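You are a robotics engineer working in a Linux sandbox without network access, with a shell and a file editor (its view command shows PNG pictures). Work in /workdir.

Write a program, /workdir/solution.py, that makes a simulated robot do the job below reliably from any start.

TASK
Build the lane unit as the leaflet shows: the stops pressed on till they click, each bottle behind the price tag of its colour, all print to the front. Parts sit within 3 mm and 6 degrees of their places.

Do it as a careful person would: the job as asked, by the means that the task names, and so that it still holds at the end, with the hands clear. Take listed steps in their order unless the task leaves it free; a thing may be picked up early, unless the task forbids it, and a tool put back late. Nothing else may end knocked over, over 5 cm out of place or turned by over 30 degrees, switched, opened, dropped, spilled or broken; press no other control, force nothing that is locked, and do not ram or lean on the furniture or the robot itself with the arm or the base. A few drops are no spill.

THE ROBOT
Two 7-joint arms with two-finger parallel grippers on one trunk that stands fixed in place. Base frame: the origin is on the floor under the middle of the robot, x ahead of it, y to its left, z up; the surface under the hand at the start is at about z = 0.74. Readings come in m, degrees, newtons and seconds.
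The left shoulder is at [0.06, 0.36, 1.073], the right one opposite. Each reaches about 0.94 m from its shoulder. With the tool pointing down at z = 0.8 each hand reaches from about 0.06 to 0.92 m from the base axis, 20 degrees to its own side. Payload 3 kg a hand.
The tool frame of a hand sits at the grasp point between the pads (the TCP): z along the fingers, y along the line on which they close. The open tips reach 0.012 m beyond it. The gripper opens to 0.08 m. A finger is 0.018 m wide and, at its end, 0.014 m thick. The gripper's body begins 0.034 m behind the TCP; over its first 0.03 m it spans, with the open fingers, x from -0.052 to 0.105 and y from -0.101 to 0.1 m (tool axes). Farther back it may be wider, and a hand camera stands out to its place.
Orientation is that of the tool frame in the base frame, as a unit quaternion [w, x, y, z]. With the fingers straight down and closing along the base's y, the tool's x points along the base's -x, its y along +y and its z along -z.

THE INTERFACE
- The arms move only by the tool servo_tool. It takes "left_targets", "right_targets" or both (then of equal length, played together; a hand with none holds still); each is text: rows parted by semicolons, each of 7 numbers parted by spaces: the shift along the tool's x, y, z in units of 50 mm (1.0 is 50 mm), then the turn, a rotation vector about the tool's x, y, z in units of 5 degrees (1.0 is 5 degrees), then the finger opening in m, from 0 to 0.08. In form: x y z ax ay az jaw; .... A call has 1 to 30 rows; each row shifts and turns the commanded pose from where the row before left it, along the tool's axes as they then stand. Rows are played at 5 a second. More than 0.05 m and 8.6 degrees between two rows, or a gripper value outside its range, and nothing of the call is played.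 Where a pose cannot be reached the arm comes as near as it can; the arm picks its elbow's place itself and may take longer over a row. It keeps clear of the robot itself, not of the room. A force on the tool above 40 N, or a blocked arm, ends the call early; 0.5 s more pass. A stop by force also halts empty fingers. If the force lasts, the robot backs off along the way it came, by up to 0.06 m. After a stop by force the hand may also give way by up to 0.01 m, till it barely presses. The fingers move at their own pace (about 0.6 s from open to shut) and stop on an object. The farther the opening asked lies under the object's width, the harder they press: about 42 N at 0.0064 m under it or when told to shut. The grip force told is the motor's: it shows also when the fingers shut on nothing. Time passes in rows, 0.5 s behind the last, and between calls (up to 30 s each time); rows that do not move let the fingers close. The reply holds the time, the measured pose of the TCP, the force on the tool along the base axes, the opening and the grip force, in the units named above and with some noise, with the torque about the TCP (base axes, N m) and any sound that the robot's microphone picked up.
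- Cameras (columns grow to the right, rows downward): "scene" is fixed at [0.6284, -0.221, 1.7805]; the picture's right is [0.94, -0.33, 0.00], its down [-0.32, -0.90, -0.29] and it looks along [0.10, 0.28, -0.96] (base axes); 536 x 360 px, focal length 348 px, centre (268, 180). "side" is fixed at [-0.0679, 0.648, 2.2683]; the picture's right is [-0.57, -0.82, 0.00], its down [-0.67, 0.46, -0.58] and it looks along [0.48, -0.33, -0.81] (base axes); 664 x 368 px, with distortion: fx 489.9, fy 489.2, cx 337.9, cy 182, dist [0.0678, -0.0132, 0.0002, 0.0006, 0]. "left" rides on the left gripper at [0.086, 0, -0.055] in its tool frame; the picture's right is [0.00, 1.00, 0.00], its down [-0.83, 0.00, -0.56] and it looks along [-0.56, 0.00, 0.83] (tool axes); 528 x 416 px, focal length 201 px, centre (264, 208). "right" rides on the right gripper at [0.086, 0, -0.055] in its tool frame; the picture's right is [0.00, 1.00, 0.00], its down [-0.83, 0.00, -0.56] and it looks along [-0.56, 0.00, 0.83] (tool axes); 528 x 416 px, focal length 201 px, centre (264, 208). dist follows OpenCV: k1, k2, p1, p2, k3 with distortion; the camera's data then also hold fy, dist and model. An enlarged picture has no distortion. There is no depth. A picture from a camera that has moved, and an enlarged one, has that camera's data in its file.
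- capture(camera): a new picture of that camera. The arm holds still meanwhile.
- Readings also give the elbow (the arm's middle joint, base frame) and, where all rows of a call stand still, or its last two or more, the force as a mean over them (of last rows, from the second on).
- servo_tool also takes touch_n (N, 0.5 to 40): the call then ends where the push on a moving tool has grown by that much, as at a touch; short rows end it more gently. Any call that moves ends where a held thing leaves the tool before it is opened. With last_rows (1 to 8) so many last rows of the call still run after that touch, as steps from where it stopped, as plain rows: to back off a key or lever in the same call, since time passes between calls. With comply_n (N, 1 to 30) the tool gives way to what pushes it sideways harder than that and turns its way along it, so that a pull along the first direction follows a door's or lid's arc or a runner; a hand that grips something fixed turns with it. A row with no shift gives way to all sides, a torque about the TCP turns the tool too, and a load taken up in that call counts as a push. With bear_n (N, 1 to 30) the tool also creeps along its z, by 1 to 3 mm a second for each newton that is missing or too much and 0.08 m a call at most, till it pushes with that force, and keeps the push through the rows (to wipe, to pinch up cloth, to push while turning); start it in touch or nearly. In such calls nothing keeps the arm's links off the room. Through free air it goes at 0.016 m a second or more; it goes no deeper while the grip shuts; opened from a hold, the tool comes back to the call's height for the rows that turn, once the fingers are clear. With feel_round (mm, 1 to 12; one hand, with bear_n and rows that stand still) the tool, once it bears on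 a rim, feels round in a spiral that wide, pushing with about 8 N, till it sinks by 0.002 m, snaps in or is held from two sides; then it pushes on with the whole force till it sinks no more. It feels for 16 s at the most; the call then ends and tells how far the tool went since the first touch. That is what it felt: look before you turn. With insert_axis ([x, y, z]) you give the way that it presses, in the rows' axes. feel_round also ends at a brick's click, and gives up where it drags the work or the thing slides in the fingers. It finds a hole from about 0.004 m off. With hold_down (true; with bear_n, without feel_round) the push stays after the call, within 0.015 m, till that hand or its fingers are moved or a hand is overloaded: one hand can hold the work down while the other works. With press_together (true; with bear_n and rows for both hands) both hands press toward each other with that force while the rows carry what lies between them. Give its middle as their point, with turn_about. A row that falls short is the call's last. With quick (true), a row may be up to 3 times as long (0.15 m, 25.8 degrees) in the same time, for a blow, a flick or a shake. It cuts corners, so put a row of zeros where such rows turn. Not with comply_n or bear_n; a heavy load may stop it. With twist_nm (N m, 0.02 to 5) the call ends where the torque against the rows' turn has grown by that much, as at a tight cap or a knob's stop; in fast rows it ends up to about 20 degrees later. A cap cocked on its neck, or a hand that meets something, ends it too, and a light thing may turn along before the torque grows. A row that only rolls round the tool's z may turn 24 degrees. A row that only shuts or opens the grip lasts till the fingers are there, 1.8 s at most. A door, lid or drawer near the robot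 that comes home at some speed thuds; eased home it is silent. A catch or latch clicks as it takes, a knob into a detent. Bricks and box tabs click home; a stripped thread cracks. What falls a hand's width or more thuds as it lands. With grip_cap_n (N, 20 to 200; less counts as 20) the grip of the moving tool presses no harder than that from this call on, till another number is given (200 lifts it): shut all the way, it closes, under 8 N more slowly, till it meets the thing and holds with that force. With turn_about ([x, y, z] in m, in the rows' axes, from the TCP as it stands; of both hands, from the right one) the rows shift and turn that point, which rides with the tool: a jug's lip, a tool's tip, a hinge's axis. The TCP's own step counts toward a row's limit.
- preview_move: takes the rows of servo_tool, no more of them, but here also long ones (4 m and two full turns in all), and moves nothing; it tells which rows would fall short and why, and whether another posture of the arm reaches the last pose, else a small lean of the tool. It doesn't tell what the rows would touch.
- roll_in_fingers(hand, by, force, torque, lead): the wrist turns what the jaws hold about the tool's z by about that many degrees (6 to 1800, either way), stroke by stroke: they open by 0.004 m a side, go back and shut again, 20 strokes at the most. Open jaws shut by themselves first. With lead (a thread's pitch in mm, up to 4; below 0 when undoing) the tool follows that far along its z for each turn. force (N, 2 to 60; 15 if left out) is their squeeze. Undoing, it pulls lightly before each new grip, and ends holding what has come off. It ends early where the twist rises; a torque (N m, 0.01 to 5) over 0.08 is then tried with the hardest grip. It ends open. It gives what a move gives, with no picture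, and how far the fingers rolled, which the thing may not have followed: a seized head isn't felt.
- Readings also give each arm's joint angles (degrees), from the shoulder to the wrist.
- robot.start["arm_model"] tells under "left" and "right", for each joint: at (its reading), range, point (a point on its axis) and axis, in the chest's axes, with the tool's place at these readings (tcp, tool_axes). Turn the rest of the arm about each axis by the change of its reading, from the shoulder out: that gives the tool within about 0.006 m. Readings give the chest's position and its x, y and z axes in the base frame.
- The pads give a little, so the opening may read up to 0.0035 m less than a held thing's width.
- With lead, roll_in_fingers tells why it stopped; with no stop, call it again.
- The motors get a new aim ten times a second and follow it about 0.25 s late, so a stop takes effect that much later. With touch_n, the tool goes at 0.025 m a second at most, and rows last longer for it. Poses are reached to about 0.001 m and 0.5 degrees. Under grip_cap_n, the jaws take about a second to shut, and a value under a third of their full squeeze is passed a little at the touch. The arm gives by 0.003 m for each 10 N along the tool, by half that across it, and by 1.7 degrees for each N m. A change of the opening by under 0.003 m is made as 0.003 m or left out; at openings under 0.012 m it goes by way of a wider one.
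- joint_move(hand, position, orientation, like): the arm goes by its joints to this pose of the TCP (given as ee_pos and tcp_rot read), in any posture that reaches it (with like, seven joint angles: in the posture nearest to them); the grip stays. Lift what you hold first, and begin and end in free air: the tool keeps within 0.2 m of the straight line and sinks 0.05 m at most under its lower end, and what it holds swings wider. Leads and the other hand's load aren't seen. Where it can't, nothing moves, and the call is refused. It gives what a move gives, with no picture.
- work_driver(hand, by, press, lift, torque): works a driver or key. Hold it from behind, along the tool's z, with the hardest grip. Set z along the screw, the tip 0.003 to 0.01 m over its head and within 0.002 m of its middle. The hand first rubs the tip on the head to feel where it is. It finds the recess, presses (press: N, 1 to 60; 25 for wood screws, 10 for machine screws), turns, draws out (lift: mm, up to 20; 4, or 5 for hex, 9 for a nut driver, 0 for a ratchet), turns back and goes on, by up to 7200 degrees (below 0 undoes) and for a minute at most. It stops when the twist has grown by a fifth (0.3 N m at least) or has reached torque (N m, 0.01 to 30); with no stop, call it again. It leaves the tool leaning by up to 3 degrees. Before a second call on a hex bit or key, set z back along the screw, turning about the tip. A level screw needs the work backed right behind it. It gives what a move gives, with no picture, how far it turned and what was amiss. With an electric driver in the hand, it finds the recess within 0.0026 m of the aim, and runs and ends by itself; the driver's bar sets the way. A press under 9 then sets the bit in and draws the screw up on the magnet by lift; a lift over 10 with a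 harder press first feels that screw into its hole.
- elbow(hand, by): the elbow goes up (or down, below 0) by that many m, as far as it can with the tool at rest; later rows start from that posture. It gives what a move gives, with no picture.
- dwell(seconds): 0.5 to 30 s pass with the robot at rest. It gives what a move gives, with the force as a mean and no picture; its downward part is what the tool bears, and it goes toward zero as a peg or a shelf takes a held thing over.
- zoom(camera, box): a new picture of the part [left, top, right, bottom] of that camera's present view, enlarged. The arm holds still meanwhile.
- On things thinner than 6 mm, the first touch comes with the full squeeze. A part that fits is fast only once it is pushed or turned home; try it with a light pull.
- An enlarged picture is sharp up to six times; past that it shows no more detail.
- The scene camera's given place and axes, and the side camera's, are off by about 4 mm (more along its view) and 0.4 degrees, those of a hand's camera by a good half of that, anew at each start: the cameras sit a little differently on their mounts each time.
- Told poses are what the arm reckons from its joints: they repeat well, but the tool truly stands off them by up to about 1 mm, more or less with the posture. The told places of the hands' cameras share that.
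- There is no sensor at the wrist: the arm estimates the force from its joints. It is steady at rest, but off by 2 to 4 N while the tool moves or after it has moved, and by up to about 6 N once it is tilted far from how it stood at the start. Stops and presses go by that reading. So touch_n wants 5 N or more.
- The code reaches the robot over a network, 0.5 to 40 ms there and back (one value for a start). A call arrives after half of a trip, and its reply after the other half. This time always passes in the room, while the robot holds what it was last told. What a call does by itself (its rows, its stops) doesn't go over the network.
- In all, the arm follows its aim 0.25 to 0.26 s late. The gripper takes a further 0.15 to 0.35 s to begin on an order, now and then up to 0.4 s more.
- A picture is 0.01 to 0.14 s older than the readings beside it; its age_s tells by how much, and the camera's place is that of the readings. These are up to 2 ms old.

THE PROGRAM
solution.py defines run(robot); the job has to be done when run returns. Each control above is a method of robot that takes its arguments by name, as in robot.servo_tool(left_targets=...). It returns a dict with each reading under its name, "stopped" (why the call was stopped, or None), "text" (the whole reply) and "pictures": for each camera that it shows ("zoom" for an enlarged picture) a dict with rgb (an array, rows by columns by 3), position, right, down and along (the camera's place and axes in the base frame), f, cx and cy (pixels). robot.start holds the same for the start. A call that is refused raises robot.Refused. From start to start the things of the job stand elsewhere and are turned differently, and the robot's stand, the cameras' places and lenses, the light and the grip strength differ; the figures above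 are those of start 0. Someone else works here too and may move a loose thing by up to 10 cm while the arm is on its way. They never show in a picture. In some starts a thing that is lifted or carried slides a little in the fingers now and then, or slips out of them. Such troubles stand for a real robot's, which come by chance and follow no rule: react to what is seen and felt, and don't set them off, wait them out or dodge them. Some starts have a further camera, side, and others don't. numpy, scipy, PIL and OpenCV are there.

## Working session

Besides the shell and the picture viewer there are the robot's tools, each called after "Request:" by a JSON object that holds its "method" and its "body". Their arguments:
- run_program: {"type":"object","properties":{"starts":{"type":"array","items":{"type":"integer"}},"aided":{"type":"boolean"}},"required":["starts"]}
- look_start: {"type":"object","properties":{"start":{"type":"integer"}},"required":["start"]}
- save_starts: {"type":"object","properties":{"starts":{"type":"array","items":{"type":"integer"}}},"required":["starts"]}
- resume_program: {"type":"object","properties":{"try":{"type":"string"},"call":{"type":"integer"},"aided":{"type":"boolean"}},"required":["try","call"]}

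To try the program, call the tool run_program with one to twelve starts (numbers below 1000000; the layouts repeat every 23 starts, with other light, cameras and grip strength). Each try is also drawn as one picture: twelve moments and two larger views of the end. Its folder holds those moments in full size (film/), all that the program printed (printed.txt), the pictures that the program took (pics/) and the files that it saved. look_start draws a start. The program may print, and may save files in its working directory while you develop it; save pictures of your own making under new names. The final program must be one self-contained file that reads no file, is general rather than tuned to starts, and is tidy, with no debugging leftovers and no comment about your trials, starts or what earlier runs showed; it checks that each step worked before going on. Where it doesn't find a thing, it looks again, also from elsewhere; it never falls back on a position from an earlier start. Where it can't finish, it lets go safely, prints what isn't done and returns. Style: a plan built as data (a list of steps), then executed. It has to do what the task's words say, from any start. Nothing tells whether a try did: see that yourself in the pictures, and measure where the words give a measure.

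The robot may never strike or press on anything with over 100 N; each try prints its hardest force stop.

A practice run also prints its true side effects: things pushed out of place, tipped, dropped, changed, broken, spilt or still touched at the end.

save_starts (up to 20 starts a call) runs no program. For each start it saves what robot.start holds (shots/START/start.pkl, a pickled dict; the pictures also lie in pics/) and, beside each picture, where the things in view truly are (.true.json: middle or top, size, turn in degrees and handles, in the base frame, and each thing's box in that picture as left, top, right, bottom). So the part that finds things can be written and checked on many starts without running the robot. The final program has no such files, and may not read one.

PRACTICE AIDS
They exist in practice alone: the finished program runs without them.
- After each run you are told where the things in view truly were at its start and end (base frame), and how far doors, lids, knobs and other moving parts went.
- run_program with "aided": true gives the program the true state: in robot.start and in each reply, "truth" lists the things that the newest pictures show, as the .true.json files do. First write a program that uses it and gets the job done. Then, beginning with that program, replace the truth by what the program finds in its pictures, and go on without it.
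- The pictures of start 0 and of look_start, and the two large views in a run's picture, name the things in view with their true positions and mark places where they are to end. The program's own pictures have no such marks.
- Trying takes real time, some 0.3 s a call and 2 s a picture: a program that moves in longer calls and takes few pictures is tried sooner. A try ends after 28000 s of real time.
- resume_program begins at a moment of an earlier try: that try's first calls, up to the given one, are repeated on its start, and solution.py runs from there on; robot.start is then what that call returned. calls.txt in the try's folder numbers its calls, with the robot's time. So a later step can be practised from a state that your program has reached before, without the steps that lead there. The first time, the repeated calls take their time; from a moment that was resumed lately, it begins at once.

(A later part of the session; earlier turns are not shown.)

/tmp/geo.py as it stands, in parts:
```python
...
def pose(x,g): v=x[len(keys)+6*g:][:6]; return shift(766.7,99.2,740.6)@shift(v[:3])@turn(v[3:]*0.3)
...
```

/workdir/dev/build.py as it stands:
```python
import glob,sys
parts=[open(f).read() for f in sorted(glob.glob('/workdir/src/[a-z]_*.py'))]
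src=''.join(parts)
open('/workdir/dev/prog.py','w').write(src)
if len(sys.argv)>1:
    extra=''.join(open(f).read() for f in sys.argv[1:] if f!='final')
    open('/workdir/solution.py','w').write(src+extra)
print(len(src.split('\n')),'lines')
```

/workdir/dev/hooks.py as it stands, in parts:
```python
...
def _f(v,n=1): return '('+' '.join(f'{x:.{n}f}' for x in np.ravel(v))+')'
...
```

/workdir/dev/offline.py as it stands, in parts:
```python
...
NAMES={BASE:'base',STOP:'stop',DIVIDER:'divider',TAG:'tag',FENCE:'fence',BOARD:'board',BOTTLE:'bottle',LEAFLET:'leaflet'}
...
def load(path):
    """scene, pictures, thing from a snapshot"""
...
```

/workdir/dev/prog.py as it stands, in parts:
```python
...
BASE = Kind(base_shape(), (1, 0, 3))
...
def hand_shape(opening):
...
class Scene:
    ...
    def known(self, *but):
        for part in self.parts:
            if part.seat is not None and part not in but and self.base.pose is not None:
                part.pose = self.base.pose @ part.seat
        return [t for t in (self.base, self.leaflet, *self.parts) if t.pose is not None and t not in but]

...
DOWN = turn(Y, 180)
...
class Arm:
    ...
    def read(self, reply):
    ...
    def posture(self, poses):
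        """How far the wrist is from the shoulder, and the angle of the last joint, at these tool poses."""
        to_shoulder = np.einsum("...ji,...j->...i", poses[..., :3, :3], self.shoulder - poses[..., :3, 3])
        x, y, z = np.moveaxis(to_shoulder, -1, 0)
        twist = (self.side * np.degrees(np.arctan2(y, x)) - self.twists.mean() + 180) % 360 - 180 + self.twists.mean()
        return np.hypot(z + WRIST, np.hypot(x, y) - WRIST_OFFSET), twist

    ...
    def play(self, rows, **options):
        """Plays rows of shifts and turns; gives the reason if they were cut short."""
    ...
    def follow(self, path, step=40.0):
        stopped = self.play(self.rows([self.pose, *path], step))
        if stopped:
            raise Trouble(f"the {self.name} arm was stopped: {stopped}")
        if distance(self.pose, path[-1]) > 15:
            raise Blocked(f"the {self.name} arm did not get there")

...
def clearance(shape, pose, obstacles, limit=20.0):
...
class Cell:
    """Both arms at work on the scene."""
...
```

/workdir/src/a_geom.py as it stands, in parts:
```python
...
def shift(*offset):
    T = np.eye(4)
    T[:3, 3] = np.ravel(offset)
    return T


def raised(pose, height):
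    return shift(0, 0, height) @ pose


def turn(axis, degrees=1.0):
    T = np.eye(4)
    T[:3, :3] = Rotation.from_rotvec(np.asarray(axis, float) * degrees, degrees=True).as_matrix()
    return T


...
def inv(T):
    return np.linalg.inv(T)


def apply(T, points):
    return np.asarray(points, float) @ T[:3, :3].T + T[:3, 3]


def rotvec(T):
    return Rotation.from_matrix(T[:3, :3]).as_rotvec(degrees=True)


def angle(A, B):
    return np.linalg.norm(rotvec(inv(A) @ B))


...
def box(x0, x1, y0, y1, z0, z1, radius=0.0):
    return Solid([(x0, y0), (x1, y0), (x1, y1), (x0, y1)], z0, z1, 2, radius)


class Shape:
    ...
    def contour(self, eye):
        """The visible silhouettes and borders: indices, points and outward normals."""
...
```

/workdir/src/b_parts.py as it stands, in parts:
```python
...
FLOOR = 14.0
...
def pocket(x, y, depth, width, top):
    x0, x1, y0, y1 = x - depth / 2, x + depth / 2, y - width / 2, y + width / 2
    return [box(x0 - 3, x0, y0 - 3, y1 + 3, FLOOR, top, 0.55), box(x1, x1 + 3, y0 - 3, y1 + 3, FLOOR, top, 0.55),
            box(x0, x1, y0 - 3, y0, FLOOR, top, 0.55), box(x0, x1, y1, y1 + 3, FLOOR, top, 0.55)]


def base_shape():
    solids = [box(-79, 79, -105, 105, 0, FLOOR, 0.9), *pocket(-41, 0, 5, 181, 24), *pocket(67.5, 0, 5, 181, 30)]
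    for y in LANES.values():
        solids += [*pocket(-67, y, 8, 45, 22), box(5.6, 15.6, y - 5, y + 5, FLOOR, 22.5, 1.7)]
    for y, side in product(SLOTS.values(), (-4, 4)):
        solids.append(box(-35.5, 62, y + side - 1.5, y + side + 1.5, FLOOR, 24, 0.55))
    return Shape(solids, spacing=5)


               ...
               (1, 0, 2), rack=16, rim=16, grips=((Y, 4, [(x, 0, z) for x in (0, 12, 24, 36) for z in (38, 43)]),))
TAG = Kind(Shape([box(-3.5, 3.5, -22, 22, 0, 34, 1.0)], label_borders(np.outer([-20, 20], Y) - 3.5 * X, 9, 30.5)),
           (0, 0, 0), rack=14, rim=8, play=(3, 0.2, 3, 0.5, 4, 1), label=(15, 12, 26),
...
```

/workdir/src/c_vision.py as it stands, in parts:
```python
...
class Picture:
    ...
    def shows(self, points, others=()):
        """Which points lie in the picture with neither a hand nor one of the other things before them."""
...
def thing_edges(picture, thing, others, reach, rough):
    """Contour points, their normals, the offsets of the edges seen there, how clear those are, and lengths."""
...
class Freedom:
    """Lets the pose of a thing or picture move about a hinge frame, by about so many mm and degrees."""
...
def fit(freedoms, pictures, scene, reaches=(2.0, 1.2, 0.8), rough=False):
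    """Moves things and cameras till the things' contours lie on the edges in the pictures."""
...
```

View /tmp/m.jpg

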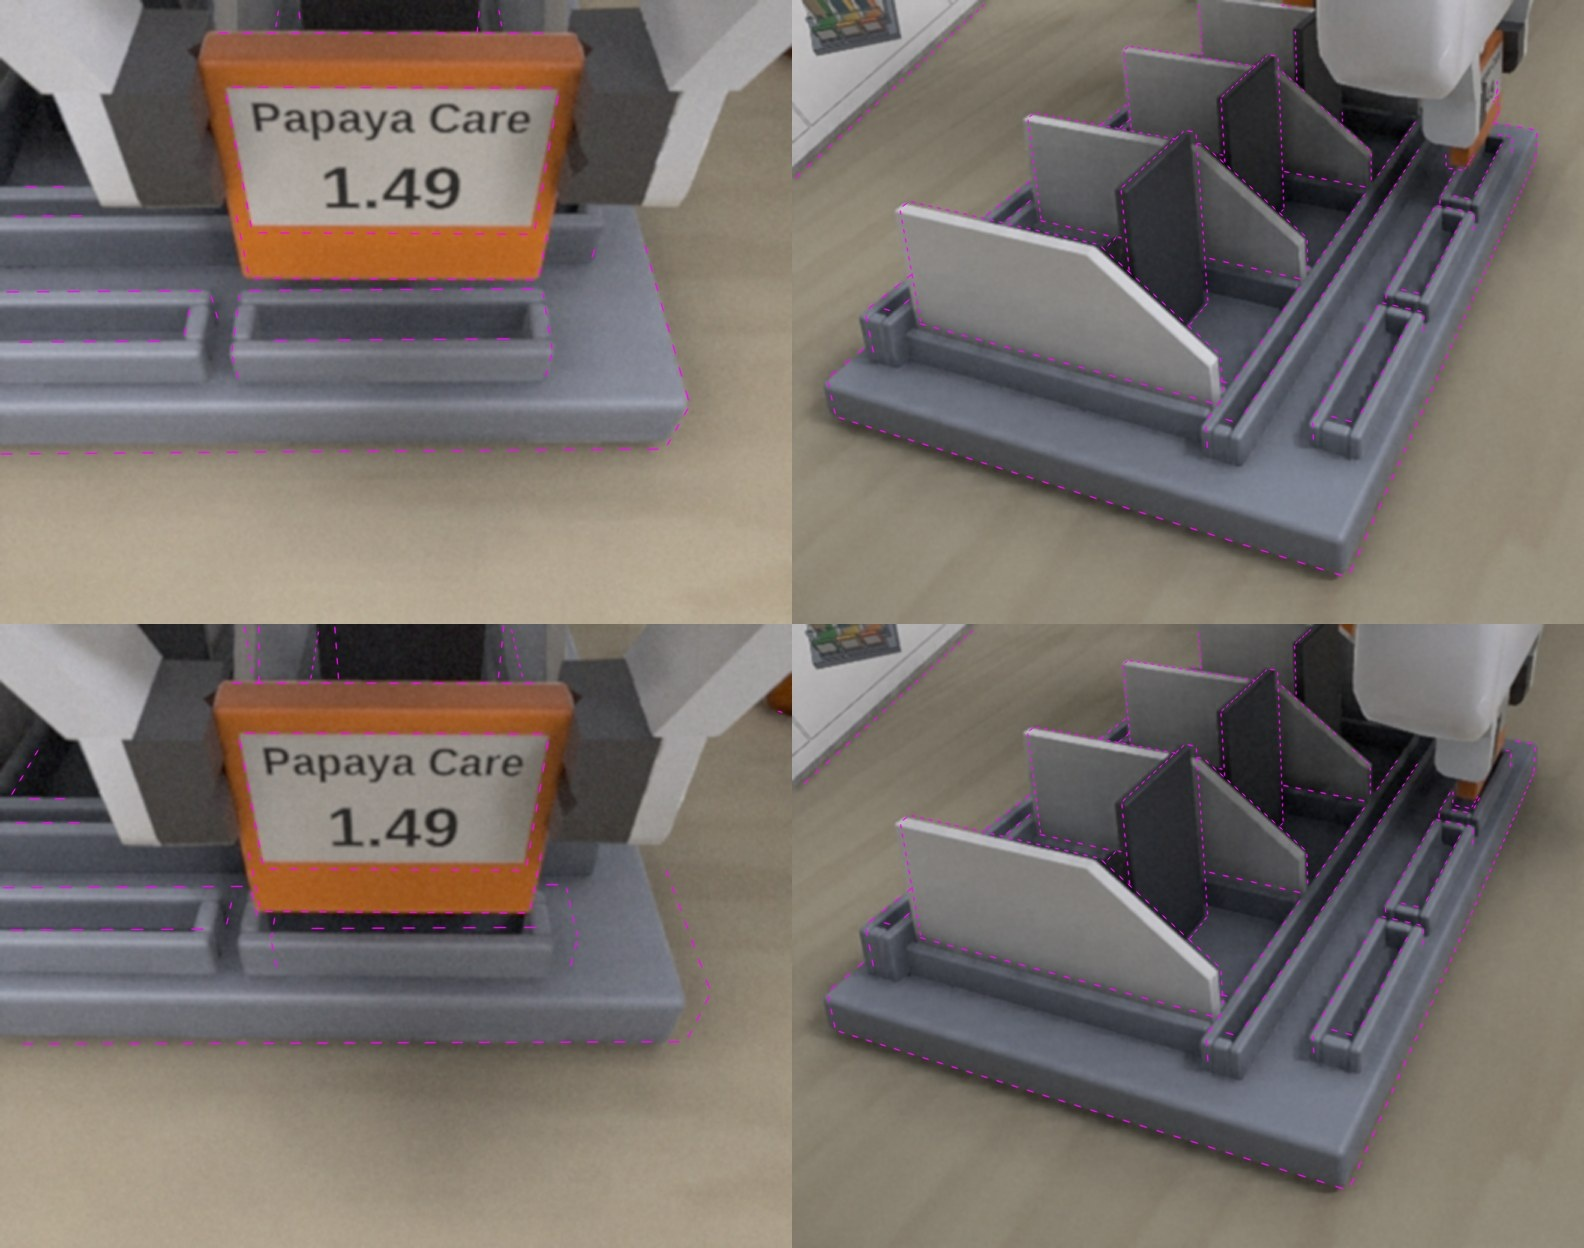

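```bash
cd /workdir && cat > /tmp/res.py <<'E'
import sys; sys.path.insert(0,'/workdir/dev')
from offline import *
import glob,collections
what=sys.argv[1]; R=collections.defaultdict(list)
def collect(p,t,others,cam):
    shape=t.shape; eye=apply(inv(t.pose),p.eye); idx,P,N=shape.contour(eye)
    keep=p.shows(apply(t.pose,P),others)&(P[:,2]>t.sunk-1); idx=idx[keep]
    pts,n,off,clear,sp=thing_edges(p,t,others,2.0,False)
    for k,o,c in zip(idx,off,clear):
        if c>0.5:
            q=shape.points[k]; d=shape.tangents[k]; q=np.where(np.abs(d)>0.2,np.nan,q)
            if t.kind is BASE and abs(d[0])>.9 and abs(q[1])<100: key=('x-line z',q[2], 'rail' if shape.points[k][0]>-36 and shape.points[k][0]<62 else 'end')
            elif t.kind is BASE and abs(d[2])>.9: key=('upright',abs(q[1])>100)
            else: key=tuple(np.round(np.abs(q)*[np.sign(q[0]) if q[0]==q[0] else 1,1,1],1).astype(str).tolist())
            R[(cam,str(key))].append(o)
for f in sorted(sum([glob.glob(f'/workdir/runs/{a}/s*_reg.pkl') for a in sys.argv[2:]],[])):
    S,pics,t=load(f)
    if what!='base' and NAMES[t.kind]!=what: continue
    b=S.base.pose; S.base.pose=shift(764.5,round(b[1,3]/50)*50-0.3,740)
    fr=[Freedom(S.base,shift(S.base.middle),(10,10,.7,.1,.1,5))]+[Freedom(p,p.tool,(s,s,s,.2,.2,.2)) for p,s in zip(pics,(.1,1.))]
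    fit(fr,pics,S.known(S.base),(2,1.5,1.0))
    if what=='base':
        for c,p in enumerate(pics): collect(p,S.base,S.known(S.base),c)
    else:
        t0=t.pose; fit([Freedom(t,pics[0].tool,t.kind.play)],pics,S.known(t),(2.5,1.5,1.0))
        d=inv(pics[0].tool)@t.pose@inv(t0)@pics[0].tool
        R[(9,'slid x')].append(d[0,3]);R[(9,'slid z')].append(d[2,3]);R[(9,'pivot')].append(rotvec(d)[1])
        for c,p in enumerate(pics): collect(p,t,S.known(t),c)
for k,v in sorted(R.items()):
    if len(v)>(150 if what=='base' else 25) or k[0]==9: print(*k,len(v),np.round(np.percentile(v,[25,50,75]),2))
E
python3 /tmp/res.py base '012*' | sed "s/np.float64//;s/'nan'/-/g;s/'//g"; python3 /tmp/res.py tag '012*' | sed "s/'nan'/-/g;s/'//g"
```

```text
0 (-35.5, -, 24.0) 1147 [-0.05  0.02  0.09]
0 (-43.5, -, 24.0) 1341 [-0.11 -0.04 -0.  ]
0 (-46.5, -, 24.0) 222 [-0.17 -0.02  0.09]
0 (-60.0, -, 22.0) 862 [-0.04  0.11  0.28]
0 (-71.0, -, 22.0) 660 [-0.51 -0.13 -0.03]
0 (-74.0, -, 22.0) 276 [0.   0.15 0.3 ]
0 (-79.0, -, 0.0) 637 [-1.46 -0.68 -0.08]
0 (-79.0, -, 14.0) 234 [-0.16 -0.07  0.03]
0 (65.0, -, 30.0) 956 [-0.07  0.02  0.13]
0 (73.0, -, 30.0) 1030 [-0.42 -0.08  0.07]
0 (-, 105.0, 14.0) 1476 [-0.22 -0.09  0.02]
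0 (upright, np.False_) 604 [-0.43  0.01  0.31]
0 (x-line z, (22.0), end) 663 [-0.06  0.07  0.26]
0 (x-line z, (24.0), rail) 3504 [-0.06  0.05  0.19]
1 (-35.5, -, 24.0) 1852 [-0.06  0.02  0.1 ]
1 (-43.5, -, 24.0) 2949 [-0.18 -0.09 -0.03]
1 (-60.0, -, 22.0) 1690 [-0.02  0.05  0.11]
1 (-71.0, -, 22.0) 2445 [-0.17 -0.04  0.05]
1 (-79.0, -, 0.0) 2663 [-1.34 -0.9  -0.37]
1 (65.0, -, 30.0) 1350 [-0.04  0.03  0.11]
1 (73.0, -, 30.0) 1598 [-0.44 -0.05  0.1 ]
1 (79.0, -, 14.0) 333 [-0.31 -0.22 -0.1 ]
1 (-, 105.0, 0.0) 1478 [-1.14 -0.52 -0.15]
1 (-, 105.0, 14.0) 474 [-0.39 -0.2  -0.05]
1 (upright, np.False_) 1177 [-0.31  0.08  0.35]
1 (upright, np.True_) 593 [-0.41 -0.07  0.36]
1 (x-line z, (22.0), end) 1328 [-0.24 -0.01  0.14]
1 (x-line z, (24.0), end) 226 [-0.75 -0.27 -0.01]
1 (x-line z, (24.0), rail) 5196 [-0.16 -0.03  0.06]
1 (x-line z, (30.0), end) 198 [-1.3  -0.42 -0.11]
0 (-3.5, 20.0, -) 532 [0.1  0.25 0.48]
0 (-3.5, 22.0, -) 345 [0.05 0.29 0.56]
0 (-3.5, -, 0.0) 505 [0.05 0.13 0.57]
0 (-3.5, -, 30.5) 567 [0.02 0.1  0.16]
0 (-3.5, -, 34.0) 164 [0.04 0.12 0.18]
0 (-3.5, -, 9.0) 579 [0.35 0.94 1.03]
0 (3.5, 22.0, -) 74 [0.01 0.08 0.13]
0 (3.5, -, 0.0) 66 [0.02 0.15 0.21]
0 (3.5, -, 34.0) 347 [-0.06  0.07  0.19]
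1 (-3.5, 20.0, -) 140 [-0.49 -0.29  0.02]
1 (-3.5, 22.0, -) 95 [0.07 0.27 0.52]
1 (-3.5, -, 0.0) 340 [-0.09  0.04  0.16]
1 (-3.5, -, 30.5) 168 [-0.1  -0.02  0.08]
1 (-3.5, -, 9.0) 248 [0.61 0.89 1.05]
1 (3.5, 22.0, -) 81 [-0.01  0.08  0.18]
1 (3.5, -, 34.0) 65 [-0.05  0.06  0.26]
1 (-, 22.0, 0.0) 54 [-0.92 -0.2   0.06]
9 pivot 53 [-0.82  0.02  2.17]
9 slid x 53 [-1.32 -0.08  0.19]
9 slid z 53 [-0.35 -0.06  1.  ]
```

```bash
cd /workdir && python3 - <<'E'
def sub(f,a,b,n=1):
    s=open(f).read(); assert s.count(a)>=1,(f,a); open(f,'w').write(s.replace(a,b) if n==0 else s.replace(a,b,n))
sub('src/b_parts.py','''    solids = [box(-79, 79, -105, 105, 0, FLOOR, 0.9), *pocket(-41, 0, 5, 181, 24), *pocket(67.5, 0, 5, 181, 30)]''','''    solids = [box(-70, 70, -95, 95, 0, 1.1), box(-79, 79, -105, 105, 1.1, FLOOR, 1.0),
              *pocket(-41, 0, 5, 181, 24), *pocket(67.5, 0, 5, 181, 30)]''')
sub('src/b_parts.py','np.outer([-20, 20], Y) - 3.5 * X, 9, 30.5)','np.outer([-19.6, 19.6], Y) - 3.5 * X, 10.4, 30.4)')
E
python3 dev/build.py; sed -i 's/f.*NAMES\[t.kind\]!=what: continue/&/' /tmp/res.py; for w in tag bottle fence; do echo $w; python3 /tmp/res.py $w '012*' | sed "s/'nan'/-/g;s/'//g" | awk '{ if ($0 !~ /^[01] / || NF<0 || 1) print }' | head -40 | tr '\n' ';' ; echo; done
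```

```text
1342 lines
tag
0 (-3.5, 19.6, -) 572 [0.05 0.13 0.21];0 (-3.5, 22.0, -) 326 [0.   0.13 0.27];0 (-3.5, -, 0.0) 557 [-0.04  0.01  0.1 ];0 (-3.5, -, 10.4) 583 [-0.09 -0.02  0.01];0 (-3.5, -, 30.4) 564 [-0.14 -0.04  0.01];0 (-3.5, -, 34.0) 160 [0.02 0.16 0.32];0 (3.5, 22.0, -) 73 [-0.01  0.07  0.11];0 (3.5, -, 34.0) 347 [-0.05  0.01  0.06];1 (-3.5, 19.6, -) 146 [-0.4  -0.21 -0.02];1 (-3.5, 22.0, -) 87 [-0.39 -0.17  0.06];1 (-3.5, -, 0.0) 376 [-0.37 -0.15  0.05];1 (-3.5, -, 10.4) 253 [-0.12 -0.03  0.04];1 (-3.5, -, 30.4) 173 [-0.    0.06  0.11];1 (3.5, 22.0, -) 89 [0.01 0.12 0.26];1 (3.5, -, 34.0) 84 [-0.    0.08  0.21];1 (-, 22.0, 0.0) 53 [-0.2   0.04  0.14];9 pivot 53 [-1.21 -0.43  2.13];9 slid x 53 [-0.85  0.99  1.69];9 slid z 53 [-1.09 -0.48  0.71];
bottle
0 (-10.6, 15.0, -) 202 [-0.25 -0.16  0.  ];0 (-11.7, 12.9, -) 106 [-0.46 -0.36 -0.14];0 (-13.0, 7.7, -) 402 [-1.23 -1.01 -0.27];0 (-5.4, 18.6, -) 282 [-0.3  -0.07  0.12];0 (13.0, 7.7, -) 429 [-0.98 -0.63 -0.12];0 (13.2, 2.5, -) 68 [-1.03 -0.53 -0.32];0 (-, 18.5, 102.0) 35 [-0.21 -0.12 -0.08];0 (-, 18.8, 82.0) 46 [-0.14 -0.05  0.09];0 (-, -, 0.0) 97 [-0.27  0.01  0.26];0 (-, -, 102.0) 172 [-0.58 -0.3  -0.16];0 (-, -, 82.0) 143 [-0.11  0.04  0.17];1 (-10.6, 15.0, -) 452 [-0.15 -0.02  0.06];1 (-11.7, 12.9, -) 494 [-0.2   0.06  0.27];1 (-12.7, -, 22.0) 50 [1.05 1.25 1.45];1 (-12.7, -, 73.5) 32 [-0.41 -0.26 -0.14];1 (-13.0, -, 0.0) 52 [-0.62 -0.36 -0.13];1 (-13.0, -, 22.0) 50 [1.09 1.29 1.42];1 (-13.0, -, 73.5) 29 [-0.48 -0.32 -0.16];1 (-13.2, -, 0.0) 106 [-0.57 -0.36 -0.1 ];1 (-13.2, -, 22.0) 101 [1.06 1.33 1.42];1 (-13.2, -, 73.5) 48 [-0.62 -0.33 -0.15];1 (11.7, 12.9, -) 86 [-0.49 -0.3   0.06];1 (8.8, 16.5, -) 102 [0.42 0.66 0.72];1 (9.0, 16.8, -) 575 [-0.53 -0.27 -0.04];1 (-, 18.8, 0.0) 50 [-0.02  0.15  0.34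];1 (-, 18.8, 82.0) 42 [0.09 0.18 0.25];1 (-, -, 0.0) 216 [-0.55 -0.37 -0.02];1 (-, -, 102.0) 63 [-0.38 -0.19  0.49];1 (-, -, 22.0) 49 [1.17 1.29 1.41];1 (-, -, 73.5) 50 [-0.21 -0.11 -0.05];1 (-, -, 82.0) 95 [-0.02  0.21  0.39];9 pivot 29 [-0.75 -0.43  0.24];9 slid x 29 [0.14 0.36 1.22];9 slid z 29 [-1.28 -0.64 -0.28];
fence
0 (-2.0, -, 0.0) 38 [0.   0.04 0.09];0 (-2.0, -, 36.0) 52 [-0.02  0.03  0.07];0 (2.0, -, 36.0) 79 [-0.17 -0.05  0.05];1 (-2.0, -, 0.0) 102 [-0.    0.03  0.05];1 (2.0, -, 36.0) 54 [0.01 0.05 0.08];9 pivot 3 [0.12 0.42 1.51];9 slid x 3 [-0.57 -0.17  0.59];9 slid z 3 [-0.46 -0.15  0.75];
```

```bash
cd /workdir && W=170 dev/lg 012_start3 | grep -A26 "===== yellow bottle" | grep -v "check\|register" | head -24; W=170 dev/lg 012_start3 | grep -A14 "===== green price" | grep -v "check"| head -16
```

```text
[387] ===== yellow bottle 656s
[390] TAKE bottle/yellow right 14 (0 0 90) w 26 lean35 r667 q-82 -> lean35 r683 q-70 final
[396]   felt False part on base (-20.9 -1.2 84.2)(-0.4 0.1 0.2) from (-21.4 -0.1 108.7)(0.1 -0.2 0.2)
[399] in_hand bottle/yellow sup 0.67 e 0.70 len 9.5 slid (-0.2 -0.0 -1.1)(1.4 0.4 1.8) on base (-21.6 -2.0 85.8)(-0.8 0.1 -2.4)
[401]   felt False part on base (-20.4 0.7 76.9)(0.1 -0.3 -0.0) from (-22.0 0.3 85.4)(0.3 0.3 -0.4)
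[404] in_hand bottle/yellow sup 0.64 e 0.66 len 8.8 slid (0.3 -0.1 -0.3)(-0.1 -0.4 -0.2) on base (-20.9 7.2 77.4)(0.4 -0.0 0.1)
[406]   felt False part on base (-20.0 -0.8 77.2)(-0.3 -0.1 0.0) from (-21.1 0.5 80.4)(0.1 0.2 0.0)
[409] in_hand bottle/yellow sup 0.65 e 0.65 len 9.0 slid (-0.1 0.2 0.2)(0.1 0.1 -0.4) on base (-21.0 -6.4 77.7)(-0.4 -0.5 0.5)
[411]   felt False part on base (-21.1 0.3 77.0)(-0.0 -0.1 -0.0) from (-20.5 -0.1 80.7)(-0.1 -0.1 0.2)
[414] in_hand bottle/yellow sup 0.67 e 0.66 len 8.8 slid (-0.7 -0.1 0.3)(0.0 -0.0 0.2) on base (-21.1 -0.4 76.6)(-0.1 0.1 -0.0)
[416]   felt False part on base (-20.4 0.6 77.4)(0.4 -0.2 -0.2) from (-21.0 0.1 80.1)(0.0 0.1 0.0)
[425]   felt True part on base (-21.2 0.6 17.3)(0.0 -0.0 -0.0) from (-21.0 0.5 77.5)(0.0 0.1 0.0)
[427]   felt True part on base (-22.2 1.4 17.0)(-0.3 -0.2 0.4) from (-23.2 1.1 17.1)(-0.3 -0.3 1.4)
[431] in_hand bottle/yellow sup 0.70 e 0.67 len 9.7 slid (-1.8 0.3 0.8)(-0.1 0.3 -0.8) on base (-23.9 2.4 82.8)(-0.7 -0.4 1.2)
[433]   felt False part on base (-21.6 -0.5 76.3)(-0.3 0.2 -0.2) from (-20.5 0.7 83.2)(0.2 -0.2 -0.1)
[436] in_hand bottle/yellow sup 0.66 e 0.66 len 9.3 slid (1.9 -0.1 -1.0)(-0.4 -0.1 0.1) on base (-21.9 -0.0 76.8)(-0.2 0.7 -0.0)
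[438]   felt False part on base (-21.2 -0.4 77.2)(0.0 -0.1 0.0) from (-20.2 -0.1 80.4)(0.1 0.0 0.0)
[443]   felt True part on base (-21.3 0.6 18.4)(0.0 -0.1 0.0) from (-20.8 -0.3 77.4)(0.0 -0.1 0.0)
[445]   felt True part on base (-23.2 -0.4 18.3)(0.1 -0.4 -0.3) from (-23.6 -0.8 18.6)(0.2 -0.6 0.3)
--
[508] ===== yellow bottle 863s
[511] TAKE bottle/yellow left 4 (0 0 90) w 26 lean5 r526 q-126 -> lean5 r653 q-67 final
[521]   felt False part on base (-20.4 -0.3 84.4)(-0.2 -0.1 -0.3) from (-20.3 -0.0 109.4)(0.4 -0.0 -0.2)
[524] in_hand bottle/yellow sup 0.71 e 0.71 len 9.9 slid (2.7 -0.2 0.6)(0.1 -0.0 -3.1) on base (-18.7 -4.7 81.8)(-0.3 -0.3 3.4)
[208] ===== green price tag 393s
[211] TAKE tag/green right 15 (0 0 28) w 44 lean30 r539 q12 -> lean30 r676 q52 final
[218]   felt False part on base (-67.2 55.8 31.6)(0.0 0.1 -0.3) from (-68.1 56.5 57.5)(0.1 0.1 0.4)
[221] register True sup 0.59 e 0.55 len 7.7 (772.2 94.8 738.2)(0.0 -0.3 0.2) ['(0.01 0.00 -0.03 0.01 0.46 -0.17)', '(-1.12 2.54 0.50 -0.37 -0.25 -0.10)']
[221] in_hand tag/green sup 0.80 e 0.74 len 8.8 slid (-3.4 -0.2 1.4)(0.1 25.0 -0.5) on base (-82.1 60.8 35.7)(-0.3 25.3 -0.2)
[223]   felt False part on base (-66.9 56.7 27.0)(-0.3 0.3 0.2) from (-66.6 55.6 35.8)(0.1 0.2 -0.3)
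[226] register True sup 0.36 e 0.47 len 6.6 (764.9 90.5 741.1)(0.1 -0.1 -0.2) ['(0.06 -0.01 0.04 -0.01 -0.06 0.02)', '(0.02 -0.02 -1.40 -0.17 -0.02 0.08)']
[226] in_hand tag/green sup 0.70 e 0.71 len 10.4 slid (-0.7 -0.1 0.6)(-0.0 -2.7 0.3) on base (-58.5 61.2 24.3)(-0.1 -2.3 0.8)
[228]   felt False part on base (-66.7 55.8 25.9)(0.3 -0.3 -0.3) from (-66.7 55.5 25.7)(0.1 -0.6 0.2)
[231] register True sup 0.42 e 0.54 len 9.0 (771.9 89.1 741.6)(0.1 -0.1 0.3) ['(0.04 0.01 -0.01 0.02 -0.41 -0.03)', '(-2.43 3.12 -0.65 -0.42 -0.17 -0.37)']
[231] in_hand tag/green sup 0.77 e 0.75 len 9.9 slid (0.4 -0.1 -0.5)(-0.0 -0.3 -0.6) on base (-72.8 57.3 25.4)(-0.1 -0.5 -0.5)
```

```bash
cd /workdir && W=170 dev/lg 012_start4 188 214 | grep -v "check\| 1  (" | head -30; W=200 dev/lg 012_start6 | grep -A12 "===== front fence" | head -24
```

```text
[189]     l t=290.2 5  (677.0 201.5 833.9) F (-1.2 0.6 0.7) op 2.8 
[190]     l t=293.2 11  (789.5 -85.5 849.5) F (-0.7 -1.7 0.6) op 2.8 
[191]     l t=294.9 6 {'touch_n': 8} (789.7 -84.7 822.9) F (0.1 1.0 1.7) op 2.8 
[191]   felt False part on base (13.4 -83.5 39.7)(0.0 -0.1 -0.1) from (13.5 -84.5 66.2)(-0.2 -0.6 0.2)
[194] register True sup 0.55 e 0.51 len 8.3 (765.0 -0.6 739.7)(-0.2 -0.0 -0.4) ['(0.01 0.05 0.02 0.05 -0.24 0.49)', '(1.55 -3.13 -5.24 -0.03 -0.05 0.34)']
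[194] in_hand divider/white sup 0.65 e 0.73 len 5.6 slid (10.7 0.2 13.9)(-0.8 -2.3 0.1) on base (14.3 -83.3 21.9)(0.9 -2.4 0.7)
[196]     l t=298.5 1 {'touch_n': 8} (791.5 -85.0 834.5) F (-0.8 -0.4 0.4) op 2.8 
[196]   felt False part on base (13.4 -84.7 34.1)(-0.0 0.1 0.3) from (12.3 -83.9 35.5)(-0.1 0.2 -0.2)
[205]     l t=306.1 5 {'touch_n': 6} (792.4 -84.3 819.6) F (-1.8 0.9 1.3) op 2.8 stopped in row 5 (left hand): TOUCH
[205]   felt True part on base (14.2 -84.1 19.2)(-0.3 0.2 -0.1) from (12.9 -83.7 32.7)(-0.0 -0.2 -0.1)
[206]     l t=317.4 5 {'bear_n': 8, 'feel_round': 3} (793.5 -84.8 817.4) F (-1.5 0.2 2.8) op 2.8 the left tool went since the first touch: [0.0024, 0.0002, -0.0004] | sto
[207]     l t=318.4 2 {'touch_n': 6} (794.1 -84.4 816.8) F (-1.2 0.6 0.8) op 2.8 stopped in row 2 (left hand): TOUCH
[207]   felt True part on base (15.9 -84.2 16.4)(-0.2 0.2 0.1) from (15.5 -84.6 17.0)(-0.1 0.1 0.6)
[209]     l t=321.2 6  (794.4 -84.1 886.6) F (-1.6 -1.1 -0.6) op 12.6 
[209] ===== orange price tag 415s
[210]     l t=325.0 13  (645.8 178.7 968.6) F (0.4 1.7 -1.2) op 12.6 
[211]     r t=328.7 14  (743.0 -286.3 870.0) F (-0.7 0.7 1.2) op 63.9 
[212] TAKE tag/orange right 2 (0 0 28) w 44 lean0 r607 q6 -> lean0 r624 q26 final
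[213]     r t=330.3 4  (743.7 -284.7 818.5) F (-1.3 1.2 1.1) op 63.9 
[214]     r t=332.7 9 {'touch_n': 8} (742.8 -283.0 773.0) F (-1.3 0.7 0.8) op 63.9 
[334] ===== front fence 540s
[337] check fence/pale blue sup 0.94 e 0.97 len 4.0 moved (1.3 -0.8 -0.0)(-0.0 0.0 -0.2)
[337] TAKE fence/pale blue left 21 (0 78 27) w 4 lean55 r685 q74 -> lean55 r463 q91 via
[342] TROUBLE front fence the left hand has no clear way
[345]   felt True part on base (-144.4 52.1 1.4)(-0.3 -0.1 19.9) from (-143.5 51.1 20.5)(-0.2 -0.1 19.9)
[347] ===== front fence 568s
[348] TROUBLE front fence the left hand has no clear way
[350] ===== front fence 575s
[351] TROUBLE front fence the left hand has no clear way
[352] Traceback (most recent call last):
  File "solution.py", line 1450, in run
    try: _run(r)
         ~~~~^^^
  File "solution.py", line 1340, in run
    cell.go(arm, arm.aside)
    ~~~~~~~^^^^^^^^^^^^^^^^
  File "solution.py", line 1076, in go
    return arm.follow(self.planner.way(arm, goal))
                      ~~~~~~~~~~~~~~~~^^^^^^^^^^^
  File "solution.py", line 1038, in way
```

```bash
cd /workdir && W=150 dev/lg 012_start6 337 352 | grep -v "^ \|Trace"; W=150 dev/lg 012_start4 | grep -B2 -A8 "TROUBLE front" | cut -c1-140; W=150 dev/lg 012_start1 321 345 | grep -v " 1  (\|check\|felt"
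```

```text
[337] check fence/pale blue sup 0.94 e 0.97 len 4.0 moved (1.3 -0.8 -0.0)(-0.0 0.0 -0.2)
[337] TAKE fence/pale blue left 21 (0 78 27) w 4 lean55 r685 q74 -> lean55 r463 q91 via
[338]     l t=481.7 4  (802.9 306.6 817.3) F (1.3 -3.7 -0.5) op 24.1 
[339]     l t=484.0 9 {'touch_n': 8} (802.2 306.3 772.3) F (0.9 -1.8 -1.1) op 24.1 
[340]     l t=485.1 1  (802.3 306.3 773.4) F (0.8 -2.8 1.9) op 4.0 
[341]     l t=486.7 5  (802.0 305.8 817.3) F (1.9 -3.3 -1.9) op 4.0 
[342]     r t=487.9 3  (499.9 -419.9 1049.9) F (-0.2 2.1 -1.1) op 15.2 
[342] TROUBLE front fence the left hand has no clear way
[343]     l t=489.5 5  (802.2 305.5 887.0) F (2.6 -2.8 -1.0) op 4.0 
[344]     l t=492.8 13  (594.2 72.7 786.5) F (1.4 -1.9 0.5) op 4.0 
[345]     l t=494.6 5 {'touch_n': 5} (593.3 73.8 767.2) F (1.5 -2.6 1.0) op 4.0 stopped in row 5 (left hand): TOUCH
[345]   felt True part on base (-144.4 52.1 1.4)(-0.3 -0.1 19.9) from (-143.5 51.1 20.5)(-0.2 -0.1 19.9)
[346]     l t=495.7 1  (593.3 73.8 767.1) F (1.4 -3.0 0.8) op 20.1 
[347]     l t=497.4 6  (593.2 73.7 836.9) F (1.9 -1.1 1.0) op 20.1 
[347] ===== front fence 568s
[348]     r t=501.4 3  (499.8 -420.1 1050.0) F (-0.8 1.3 -0.8) op 15.2 
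[348] TROUBLE front fence the left hand has no clear way
[349]     l t=502.4 1  (593.4 73.5 837.0) F (1.8 -1.1 1.1) op 26.1 
[350]     l t=503.9 5  (593.9 73.3 907.5) F (1.9 -2.4 1.0) op 26.1 
[350] ===== front fence 575s
[351]     r t=507.9 3  (499.9 -420.0 1050.0) F (-0.4 0.8 -0.6) op 15.2 
[351] TROUBLE front fence the left hand has no clear way
[352]     r t=509.2 3  (499.8 -420.2 1050.1) F (0.1 1.0 -0.6) op 15.2 
[352] END 579s
[431] check fence/pale blue sup 0.95 e 0.98 len 2.6 moved (0.8 -1.7 -0.0)(0.0 0.0 -0.3)
[431] TAKE fence/pale blue left 25 (0 78 27) w 4 lean55 r694 q72 -> lean55 r450 q88 via
[439] TROUBLE front fence the left hand has no clear way
[443]   felt True part on base (-143.3 40.4 1.4)(0.5 0.2 160.1) from (-143.3 37.8 24.2)(0.0 0.6 160.3)
[445] ===== front fence 774s
[447] check fence/pale blue sup 0.91 e 0.95 len 4.8 moved (0.5 1.9 -0.1)(-0.0 -0.0 0.1)
[447] TAKE fence/pale blue left 11 (0 0 34) w 4 lean5 r562 q-82 -> lean5 r662 q-63 final
[457]   felt False part on base (-40.8 0.0 34.0)(0.2 0.1 179.9) from (-40.6 0.2 58.7)(0.2 0.1 179.9)
[460] register True sup 0.61 e 0.58 len 8.4 (764.6 -1.0 739.6)(0.1 -0.3 -0.2) ['(0.02 -0.01 0.04 0.09 0.01 0.08)', '(-0.14 -1.93 -3.11 0.08 
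[460] in_hand fence/pale blue sup 0.84 e 0.95 len 5.2 slid (1.0 -0.1 0.4)(-0.1 0.5 -0.1) on base (-41.7 2.1 32.9)(-0.0 0.7 -179.9)
[462]   felt False part on base (-40.5 0.1 26.5)(0.4 0.1 -179.9) from (-41.7 -0.3 32.7)(0.1 -0.6 180.0)
[321]     r t=431.4 6  (697.2 1.1 855.4) F (0.2 0.0 -0.3) op 15.6 
[321] ===== front fence 518s
[322]     r t=442.4 18  (501.7 -421.1 1050.8) F (1.4 -1.0 -0.7) op 15.6 
[323]     l t=448.4 25  (801.8 359.4 871.4) F (0.2 -0.1 -1.0) op 23.9 
[324] TAKE fence/pale blue left 24 (0 78 27) w 4 lean55 r694 q72 -> lean55 r451 q88 via
[325]     l t=449.8 4  (800.8 357.9 817.6) F (0.2 0.2 0.3) op 23.9 
[326]     l t=452.1 9 {'touch_n': 8} (801.8 357.7 772.0) F (-1.1 -0.3 -1.7) op 23.9 
[331]     l t=456.9 5  (801.5 358.4 817.6) F (-0.3 -0.5 -2.0) op 4.2 
[332]     l t=461.1 18  (592.7 113.4 787.7) F (-0.2 0.1 -1.3) op 4.2 
[333]     l t=462.9 5 {'touch_n': 5} (594.3 112.8 766.4) F (-1.9 1.6 -1.5) op 4.2 stopped in row 5 (left hand): TOUCH
[335]     l t=465.7 6  (593.2 113.7 835.4) F (-0.2 -1.0 -0.9) op 20.1 
[336]     r t=467.8 3  (500.2 -419.9 1049.5) F (1.3 -0.2 -0.7) op 15.6 
[337]     l t=473.5 26  (621.7 38.7 870.7) F (0.9 0.0 -0.3) op 23.9 
[338] TAKE fence/pale blue left 10 (0 0 34) w 4 lean5 r552 q-42 -> lean5 r663 q-63 final
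[339]     l t=475.0 4  (619.9 41.9 818.0) F (0.7 -1.7 -1.4) op 23.9 
[341]     l t=478.2 10 {'touch_n': 8} (620.7 40.5 773.9) F (-0.3 -1.5 -0.3) op 23.9 
```

```bash
cd /workdir && python3 -c "
import pickle,numpy as np,glob
np.set_printoptions(precision=3,suppress=True,linewidth=200)
d=pickle.load(open('shots/0/start.pkl','rb'))
for k,v in d['arm_model']['left'].items(): print(k,np.array(v).tolist())
print(d['arm_model']['right']['range'], d['arm_model']['right']['axis'][0], d['arm_model']['right']['point'][0])
for f in sorted(glob.glob('shots/*/start.pkl'))[:40:3]:
    d=pickle.load(open(f,'rb')); print(f,d['chest position'],d['chest axes'][0],d['arm_model']['left']['point'][0])
"; cat /tmp/t5.py | head -60
```

```text
at [5.77, 8.5, 4.3, 118.14, -0.73, 53.31, 10.46]
range [[-164.0, 164.0], [-99.0, 99.0], [-164.0, 164.0], [6.0, 174.0], [-164.0, 164.0], [-33.0, 179.0], [-209.0, 119.0]]
point [[0.06, 0.36, 0.0], [0.06, 0.36, 0.0], [0.1065, 0.3553, 0.3125], [0.1868, 0.341, 0.3004], [0.5385, 0.277, 0.1376], [0.5385, 0.277, 0.1376], [0.6251, 0.2609, 0.0307]]
axis [[0.0, 0.0, -1.0], [0.1005, 0.9949, 0.0], [-0.147, 0.0149, -0.989], [0.1741, 0.9847, -0.0111], [-0.7893, 0.1462, 0.5964], [0.1816, 0.9834, -0.0008], [-0.0013, 0.0011, 1.0]]
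slides [False, False, False, False, False, False, False]
tcp [0.6253, 0.2608, -0.0693]
tool_axes [[-1.0, 0.0001, -0.0013], [0.0001, 1.0, -0.0011], [0.0013, -0.0011, -1.0]]
[[-164.0, 164.0], [-99.0, 99.0], [-164.0, 164.0], [6.0, 174.0], [-164.0, 164.0], [-33.0, 179.0], [-209.0, 119.0]] [0.0, 0.0, 1.0] [0.06, -0.36, 0.0]
shots/0/start.pkl [0.0002, -0.0, 1.073] [1.0, -0.0004, 0.0] [0.06, 0.36, 0.0]
shots/11/start.pkl [0.0, 0.0, 1.073] [1.0, 0.0, 0.0] [0.06, 0.36, 0.0]
shots/14/start.pkl [0.0002, 0.0002, 1.073] [1.0, -0.0004, 0.0] [0.06, 0.36, 0.0]
shots/17/start.pkl [-0.0001, -0.0001, 1.073] [1.0, -0.0004, 0.0] [0.06, 0.36, 0.0]
shots/2/start.pkl [0.0001, 0.0, 1.0733] [1.0, -0.0004, 0.0] [0.06, 0.36, 0.0]
shots/22/start.pkl [0.0001, 0.0001, 1.0732] [1.0, -0.0004, 0.0] [0.06, 0.36, 0.0]
shots/5/start.pkl [-0.0001, 0.0, 1.073] [1.0, -0.0004, 0.0] [0.06, 0.36, 0.0]
shots/8/start.pkl [-0.0001, -0.0, 1.0731] [1.0, -0.0004, 0.0] [0.06, 0.36, 0.0]
import sys; sys.path.insert(0,'/workdir/dev')
from offline import *
import glob
class R: pass
def scene_of(i):
    th={}
    for f in glob.glob(f'/workdir/shots/{i}/pics/*.true.json'):
        for t in json.load(open(f))['things']: th[(t['name'],tuple(t['centre']))]=t
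    r=R(); r.start=pickle.load(open(f'/workdir/shots/{i}/start.pkl','rb'))
    S=Scene(740.); S.top=np.array([[540,-550],[1200,-550],[1200,650],[540,650]],np.float32)
    free=[S.base]+S.parts
    for t in th.values():
        k=[k for k,n in NAMES.items() if n in t['name'] or (n=='base' and 'unit base' in t['name'])]
        if not k: continue
        p=next(p for p in free if p.kind is k[0]); free.remove(p)
        p.sunk=max(p.kind.rack-6,0); p.faced=True
        p.pose=S.on_table(p,turn(Y,-90) if t['tilt'] else np.eye(4),t['yaw']+90,np.array(t['centre'])*1000)
        if p.sunk: S.note_rack(p)
    if S.base.pose is None:
        f=next(p for p in S.parts if p.kind is BOARD and p.pose is not None); S.base.pose=shift(765,f.pose[1,3]-280,740)
    tg=sorted([p for p in S.parts if p.kind is TAG and p.pose is not None],key=lambda p:p.pose[1,3]); S.parts=[p for p in S.parts if p.kind is not TAG]+tg
    arms=[Arm(r,'left'),Arm(r,'right')]; arms[0].other,arms[1].other=arms[::-1]
    return S,arms
SEQ=[(STOP,shift(8.6,y,14)) for y in LANES.values()]+[(DIVIDER,shift(13.2,y,14)) for y in list(SLOTS.values())[::-1]]+[(TAG,shift(-67,y,14)) for y in (56,-56,0)]+[(FENCE,shift(-41,0,14))]+[(BOTTLE,shift(-21,y,14)) for y in (56,-56,0)]+[(BOARD,shift(67.5,0,14))]
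def desc(m):
    g=m.grasp.pose; a,b=m.start.pose@g,m.end.pose@g
    f=lambda T:f"lean{np.degrees(np.arccos(min(1,-T[2,2]))):.0f} r{m.arm.posture(T)[0]:.0f} q{m.arm.posture(T)[1]:.0f}"
    return f"{m.arm.name[0]} {m.price:.0f} at{g[:3,3].astype(int).tolist()} w{m.grasp.width} [{f(a)} {m.start.rooms[m.grasp][0]:.1f}/{m.start.rooms[m.grasp][1]}] [{f(b)} {m.end.rooms[m.grasp][0]:.1f}]"
if __name__=='__main__':
  verbose=len(sys.argv)<5
  for i in map(int,sys.argv[1:]):
    S,arms=scene_of(i); P=Planner(S,arms); print('==',i,S.base.pose[:2,3],end=' ' if not verbose else '\n')
    for kind,seat in SEQ:
        c=[p for p in S.parts if p.kind is kind and p.seat is None and p.pose is not None]
        if not c: print('?',end=' '); continue
        t=c[0]
        for leg in range(3):
            t0=time.time(); m,tot=P.route(t,S.base.pose@seat); straight=not m or m.end.final
            if verbose: print(NAMES[kind],desc(m) if m else None,'' if straight else 'VIA',f'{time.time()-t0:.1f}s')
            else: print(NAMES[kind][:3]+(f"{m.arm.name[0]}{m.price:.0f}" if m else 'NONE')+('' if straight else '>'),end=' ')
            if straight: break
            t.pose=S.on_table(t,np.eye(4),yaw_of(m.end.pose),apply(m.end.pose,t.shape.middle))
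        t.seat=seat; t.sunk=0
    print()
```

```bash
cd /workdir && cat > /tmp/exp2.py <<'E'

def _run(robot):
    c=Cell(robot); L,R=c.arms
    def txt(r): return ' | '.join(l for l in r['text'].split('\n') if l and not l.split(':')[0].endswith(('ee_pos','tcp_rot','force','torque','opening','angles','elbow','position','axes','time',"tool's z of")))[:420]
    def pv(a,path,step=40,long=False):
        rows=a.rows([a.pose,*path],step)
        if long: rows=np.array([[*(inv(p)@q)[:3,3],*rotvec(inv(p)@q)] for p,q in zip([a.pose,*path],path)])
        text=";".join(" ".join(f"{v:.5f}" for v in (*row[:3]/50,*row[3:]/5,a.jaw/1000)) for row in rows[:30])
        t=_time.time(); r=robot.preview_move(**{a.name+'_targets':text}); print('PV',len(rows),f'{_time.time()-t:.1f}s',[k for k in r if 'left' not in k and 'right' not in k] if long else '',txt(r))
    def say(t,a): print(t,_f(a.pose[:3,3]),_f(a.reply[a.name+'_joint angles'],0),txt(a.reply))
    pv(L,[shift(700,400,1050)@DOWN]); pv(L,[shift(700,400,1050)@DOWN,shift(950,400,1000)@DOWN],long=True)
    pv(L,[shift(700,400,1050)@turn(Z,170)@DOWN],long=True)
    pv(L,[R.pose],long=True)
    L.jaw=48; R.jaw=24
    A=shift(600,30,960)@turn(X,-90)@turn(Z,180)@DOWN
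    R.follow([shift(560,-250,1080)@DOWN])
    pv(L,[A],long=True)
    L.play(L.rows([L.pose,A],40)); say('L',L); print(angle(L.pose,A),L.posture(A))
    for dx in (-100,-70,-50,-40,-30,-20):
        B=shift(600+dx,20,975)@turn(Y,-30)@DOWN
        g=clearance(hand_shape(24),B,[L.hand],60)
        pv(R,[raised(B,60),B],long=True); print(dx,'gap',round(g,1))
    B=shift(550,20,975)@turn(Y,-30)@DOWN
    R.play(R.rows([R.pose,raised(B,60),B],30)); say('R',R)
E
python3 dev/build.py dev/hooks.py /tmp/exp2.py
```

```text
1342 lines
```

Request:
{"method": "run_program", "body": {"starts": [1]}}

```text
start 1: the program ran to its end; ended at 10 s after 14 calls; force stops 0; side effects: none; picture: runs/013_start1/film.png
truly, at the start (base frame, m): lane divider middle [0.665, 0.338, 0.77], turned -90.0 degrees; lane divider middle [0.665, 0.293, 0.77], turned -90.0 degrees; lane divider middle [0.665, 0.247, 0.77], turned -90.0 degrees; lane divider middle [0.665, 0.202, 0.77], turned -90.0 degrees; front fence middle [0.802, 0.28, 0.764], turned -90.0 degrees; back board middle [0.868, 0.28, 0.821], turned -90.0 degrees; price tag middle [0.745, -0.36, 0.763], turned -90.0 degrees; small shampoo bottle middle [0.801, -0.177, 0.791], turned -70.0 degrees; price tag middle [0.745, -0.21, 0.763], turned -90.0 degrees; small conditioner bottle middle [0.836, -0.321, 0.791], turned -87.0 degrees; price tag middle [0.745, -0.285, 0.763], turned -90.0 degrees; small conditioner bottle middle [0.855, -0.252, 0.791], turned -101.0 degrees; lane stop middle [0.638, -0.158, 0.755], turned -119.0 degrees; lane stop middle [0.628, -0.285, 0.77], turned -66.0 degrees; lane stop middle [0.592, -0.345, 0.77], turned -46.0 degrees; lane unit base middle [0.765, 0.0, 0.755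], turned -90.0 degrees
truly, at the end (base frame, m): lane divider middle [0.665, 0.338, 0.77], turned -90.0 degrees; lane divider middle [0.665, 0.293, 0.77], turned -90.0 degrees; lane divider middle [0.665, 0.247, 0.77], turned -90.0 degrees; lane divider middle [0.665, 0.202, 0.77], turned -90.0 degrees; front fence middle [0.802, 0.28, 0.764], turned -90.0 degrees; back board middle [0.868, 0.28, 0.821], turned -90.0 degrees; price tag middle [0.745, -0.36, 0.763], turned -90.0 degrees; small shampoo bottle middle [0.801, -0.177, 0.791], turned -70.0 degrees; price tag middle [0.745, -0.21, 0.763], turned -90.0 degrees; small conditioner bottle middle [0.836, -0.321, 0.791], turned -87.0 degrees; price tag middle [0.745, -0.285, 0.763], turned -90.0 degrees; small conditioner bottle middle [0.855, -0.252, 0.791], turned -101.0 degrees; lane stop middle [0.638, -0.158, 0.755], turned -119.0 degrees; lane stop middle [0.628, -0.285, 0.77], turned -66.0 degrees; lane stop middle [0.592, -0.345, 0.77], turned -46.0 degrees; lane unit base middle [0.765, 0.0, 0.755], turned -90.0 degrees
PV 7 0.1s  every row is in reach
PV 2 0.3s ['stopped', 'text', 'pictures'] left hand would fall short: row 2 (row 2: the arm is stretched; short by 0.102 m and 0.0 degrees; no clear posture reaches the last pose from here)
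PV 1 0.3s ['stopped', 'text', 'pictures'] left hand would fall short: row 1 (row 1: joint 7 at its end (1 is at the shoulder); short by 0.013 m and 9.0 degrees; another posture of the arm reaches the last pose)
PV 1 0.2s ['stopped', 'text', 'pictures'] left hand would fall short: row 1 (row 1: the arm would meet the other arm; short by 0.128 m and 0.0 degrees; no clear posture reaches the last pose from here)
PV 1 0.3s ['stopped', 'text', 'pictures'] left hand would fall short: row 1 (row 1: joint 7 at its end (1 is at the shoulder); short by 0.008 m and 8.0 degrees; another posture of the arm reaches the last pose)
L (597.2 37.8 961.1) (-4 32 19 115 90 78 119) left hand out of reach, approached as far as the arm can: row 23 (row 23: joint 7 at its end (1 is at the shoulder); short by 0.008 m and 7.0 degrees)
7.230985502534488 (np.float64(479.91605657590964), np.float64(-191.8250329210275))
PV 2 0.1s ['stopped', 'text', 'every row is in reach', 'pictures'] every row is in reach
-100 gap 38.5
PV 2 0.1s ['stopped', 'text', 'every row is in reach', 'pictures'] every row is in reach
-70 gap 27.9
PV 2 0.1s ['stopped', 'text', 'every row is in reach', 'pictures'] every row is in reach
-50 gap 16.7
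PV 2 0.1s ['stopped', 'text', 'every row is in reach', 'pictures'] every row is in reach
-40 gap 9.5
PV 2 0.1s ['stopped', 'text', 'every row is in reach', 'pictures'] every row is in reach
-30 gap 2.1
PV 2 0.1s ['stopped', 'text', 'every row is in reach', 'pictures'] every row is in reach
-20 gap -7.6
R (549.7 19.9 975.2) (19 13 20 124 -51 29 80)
```

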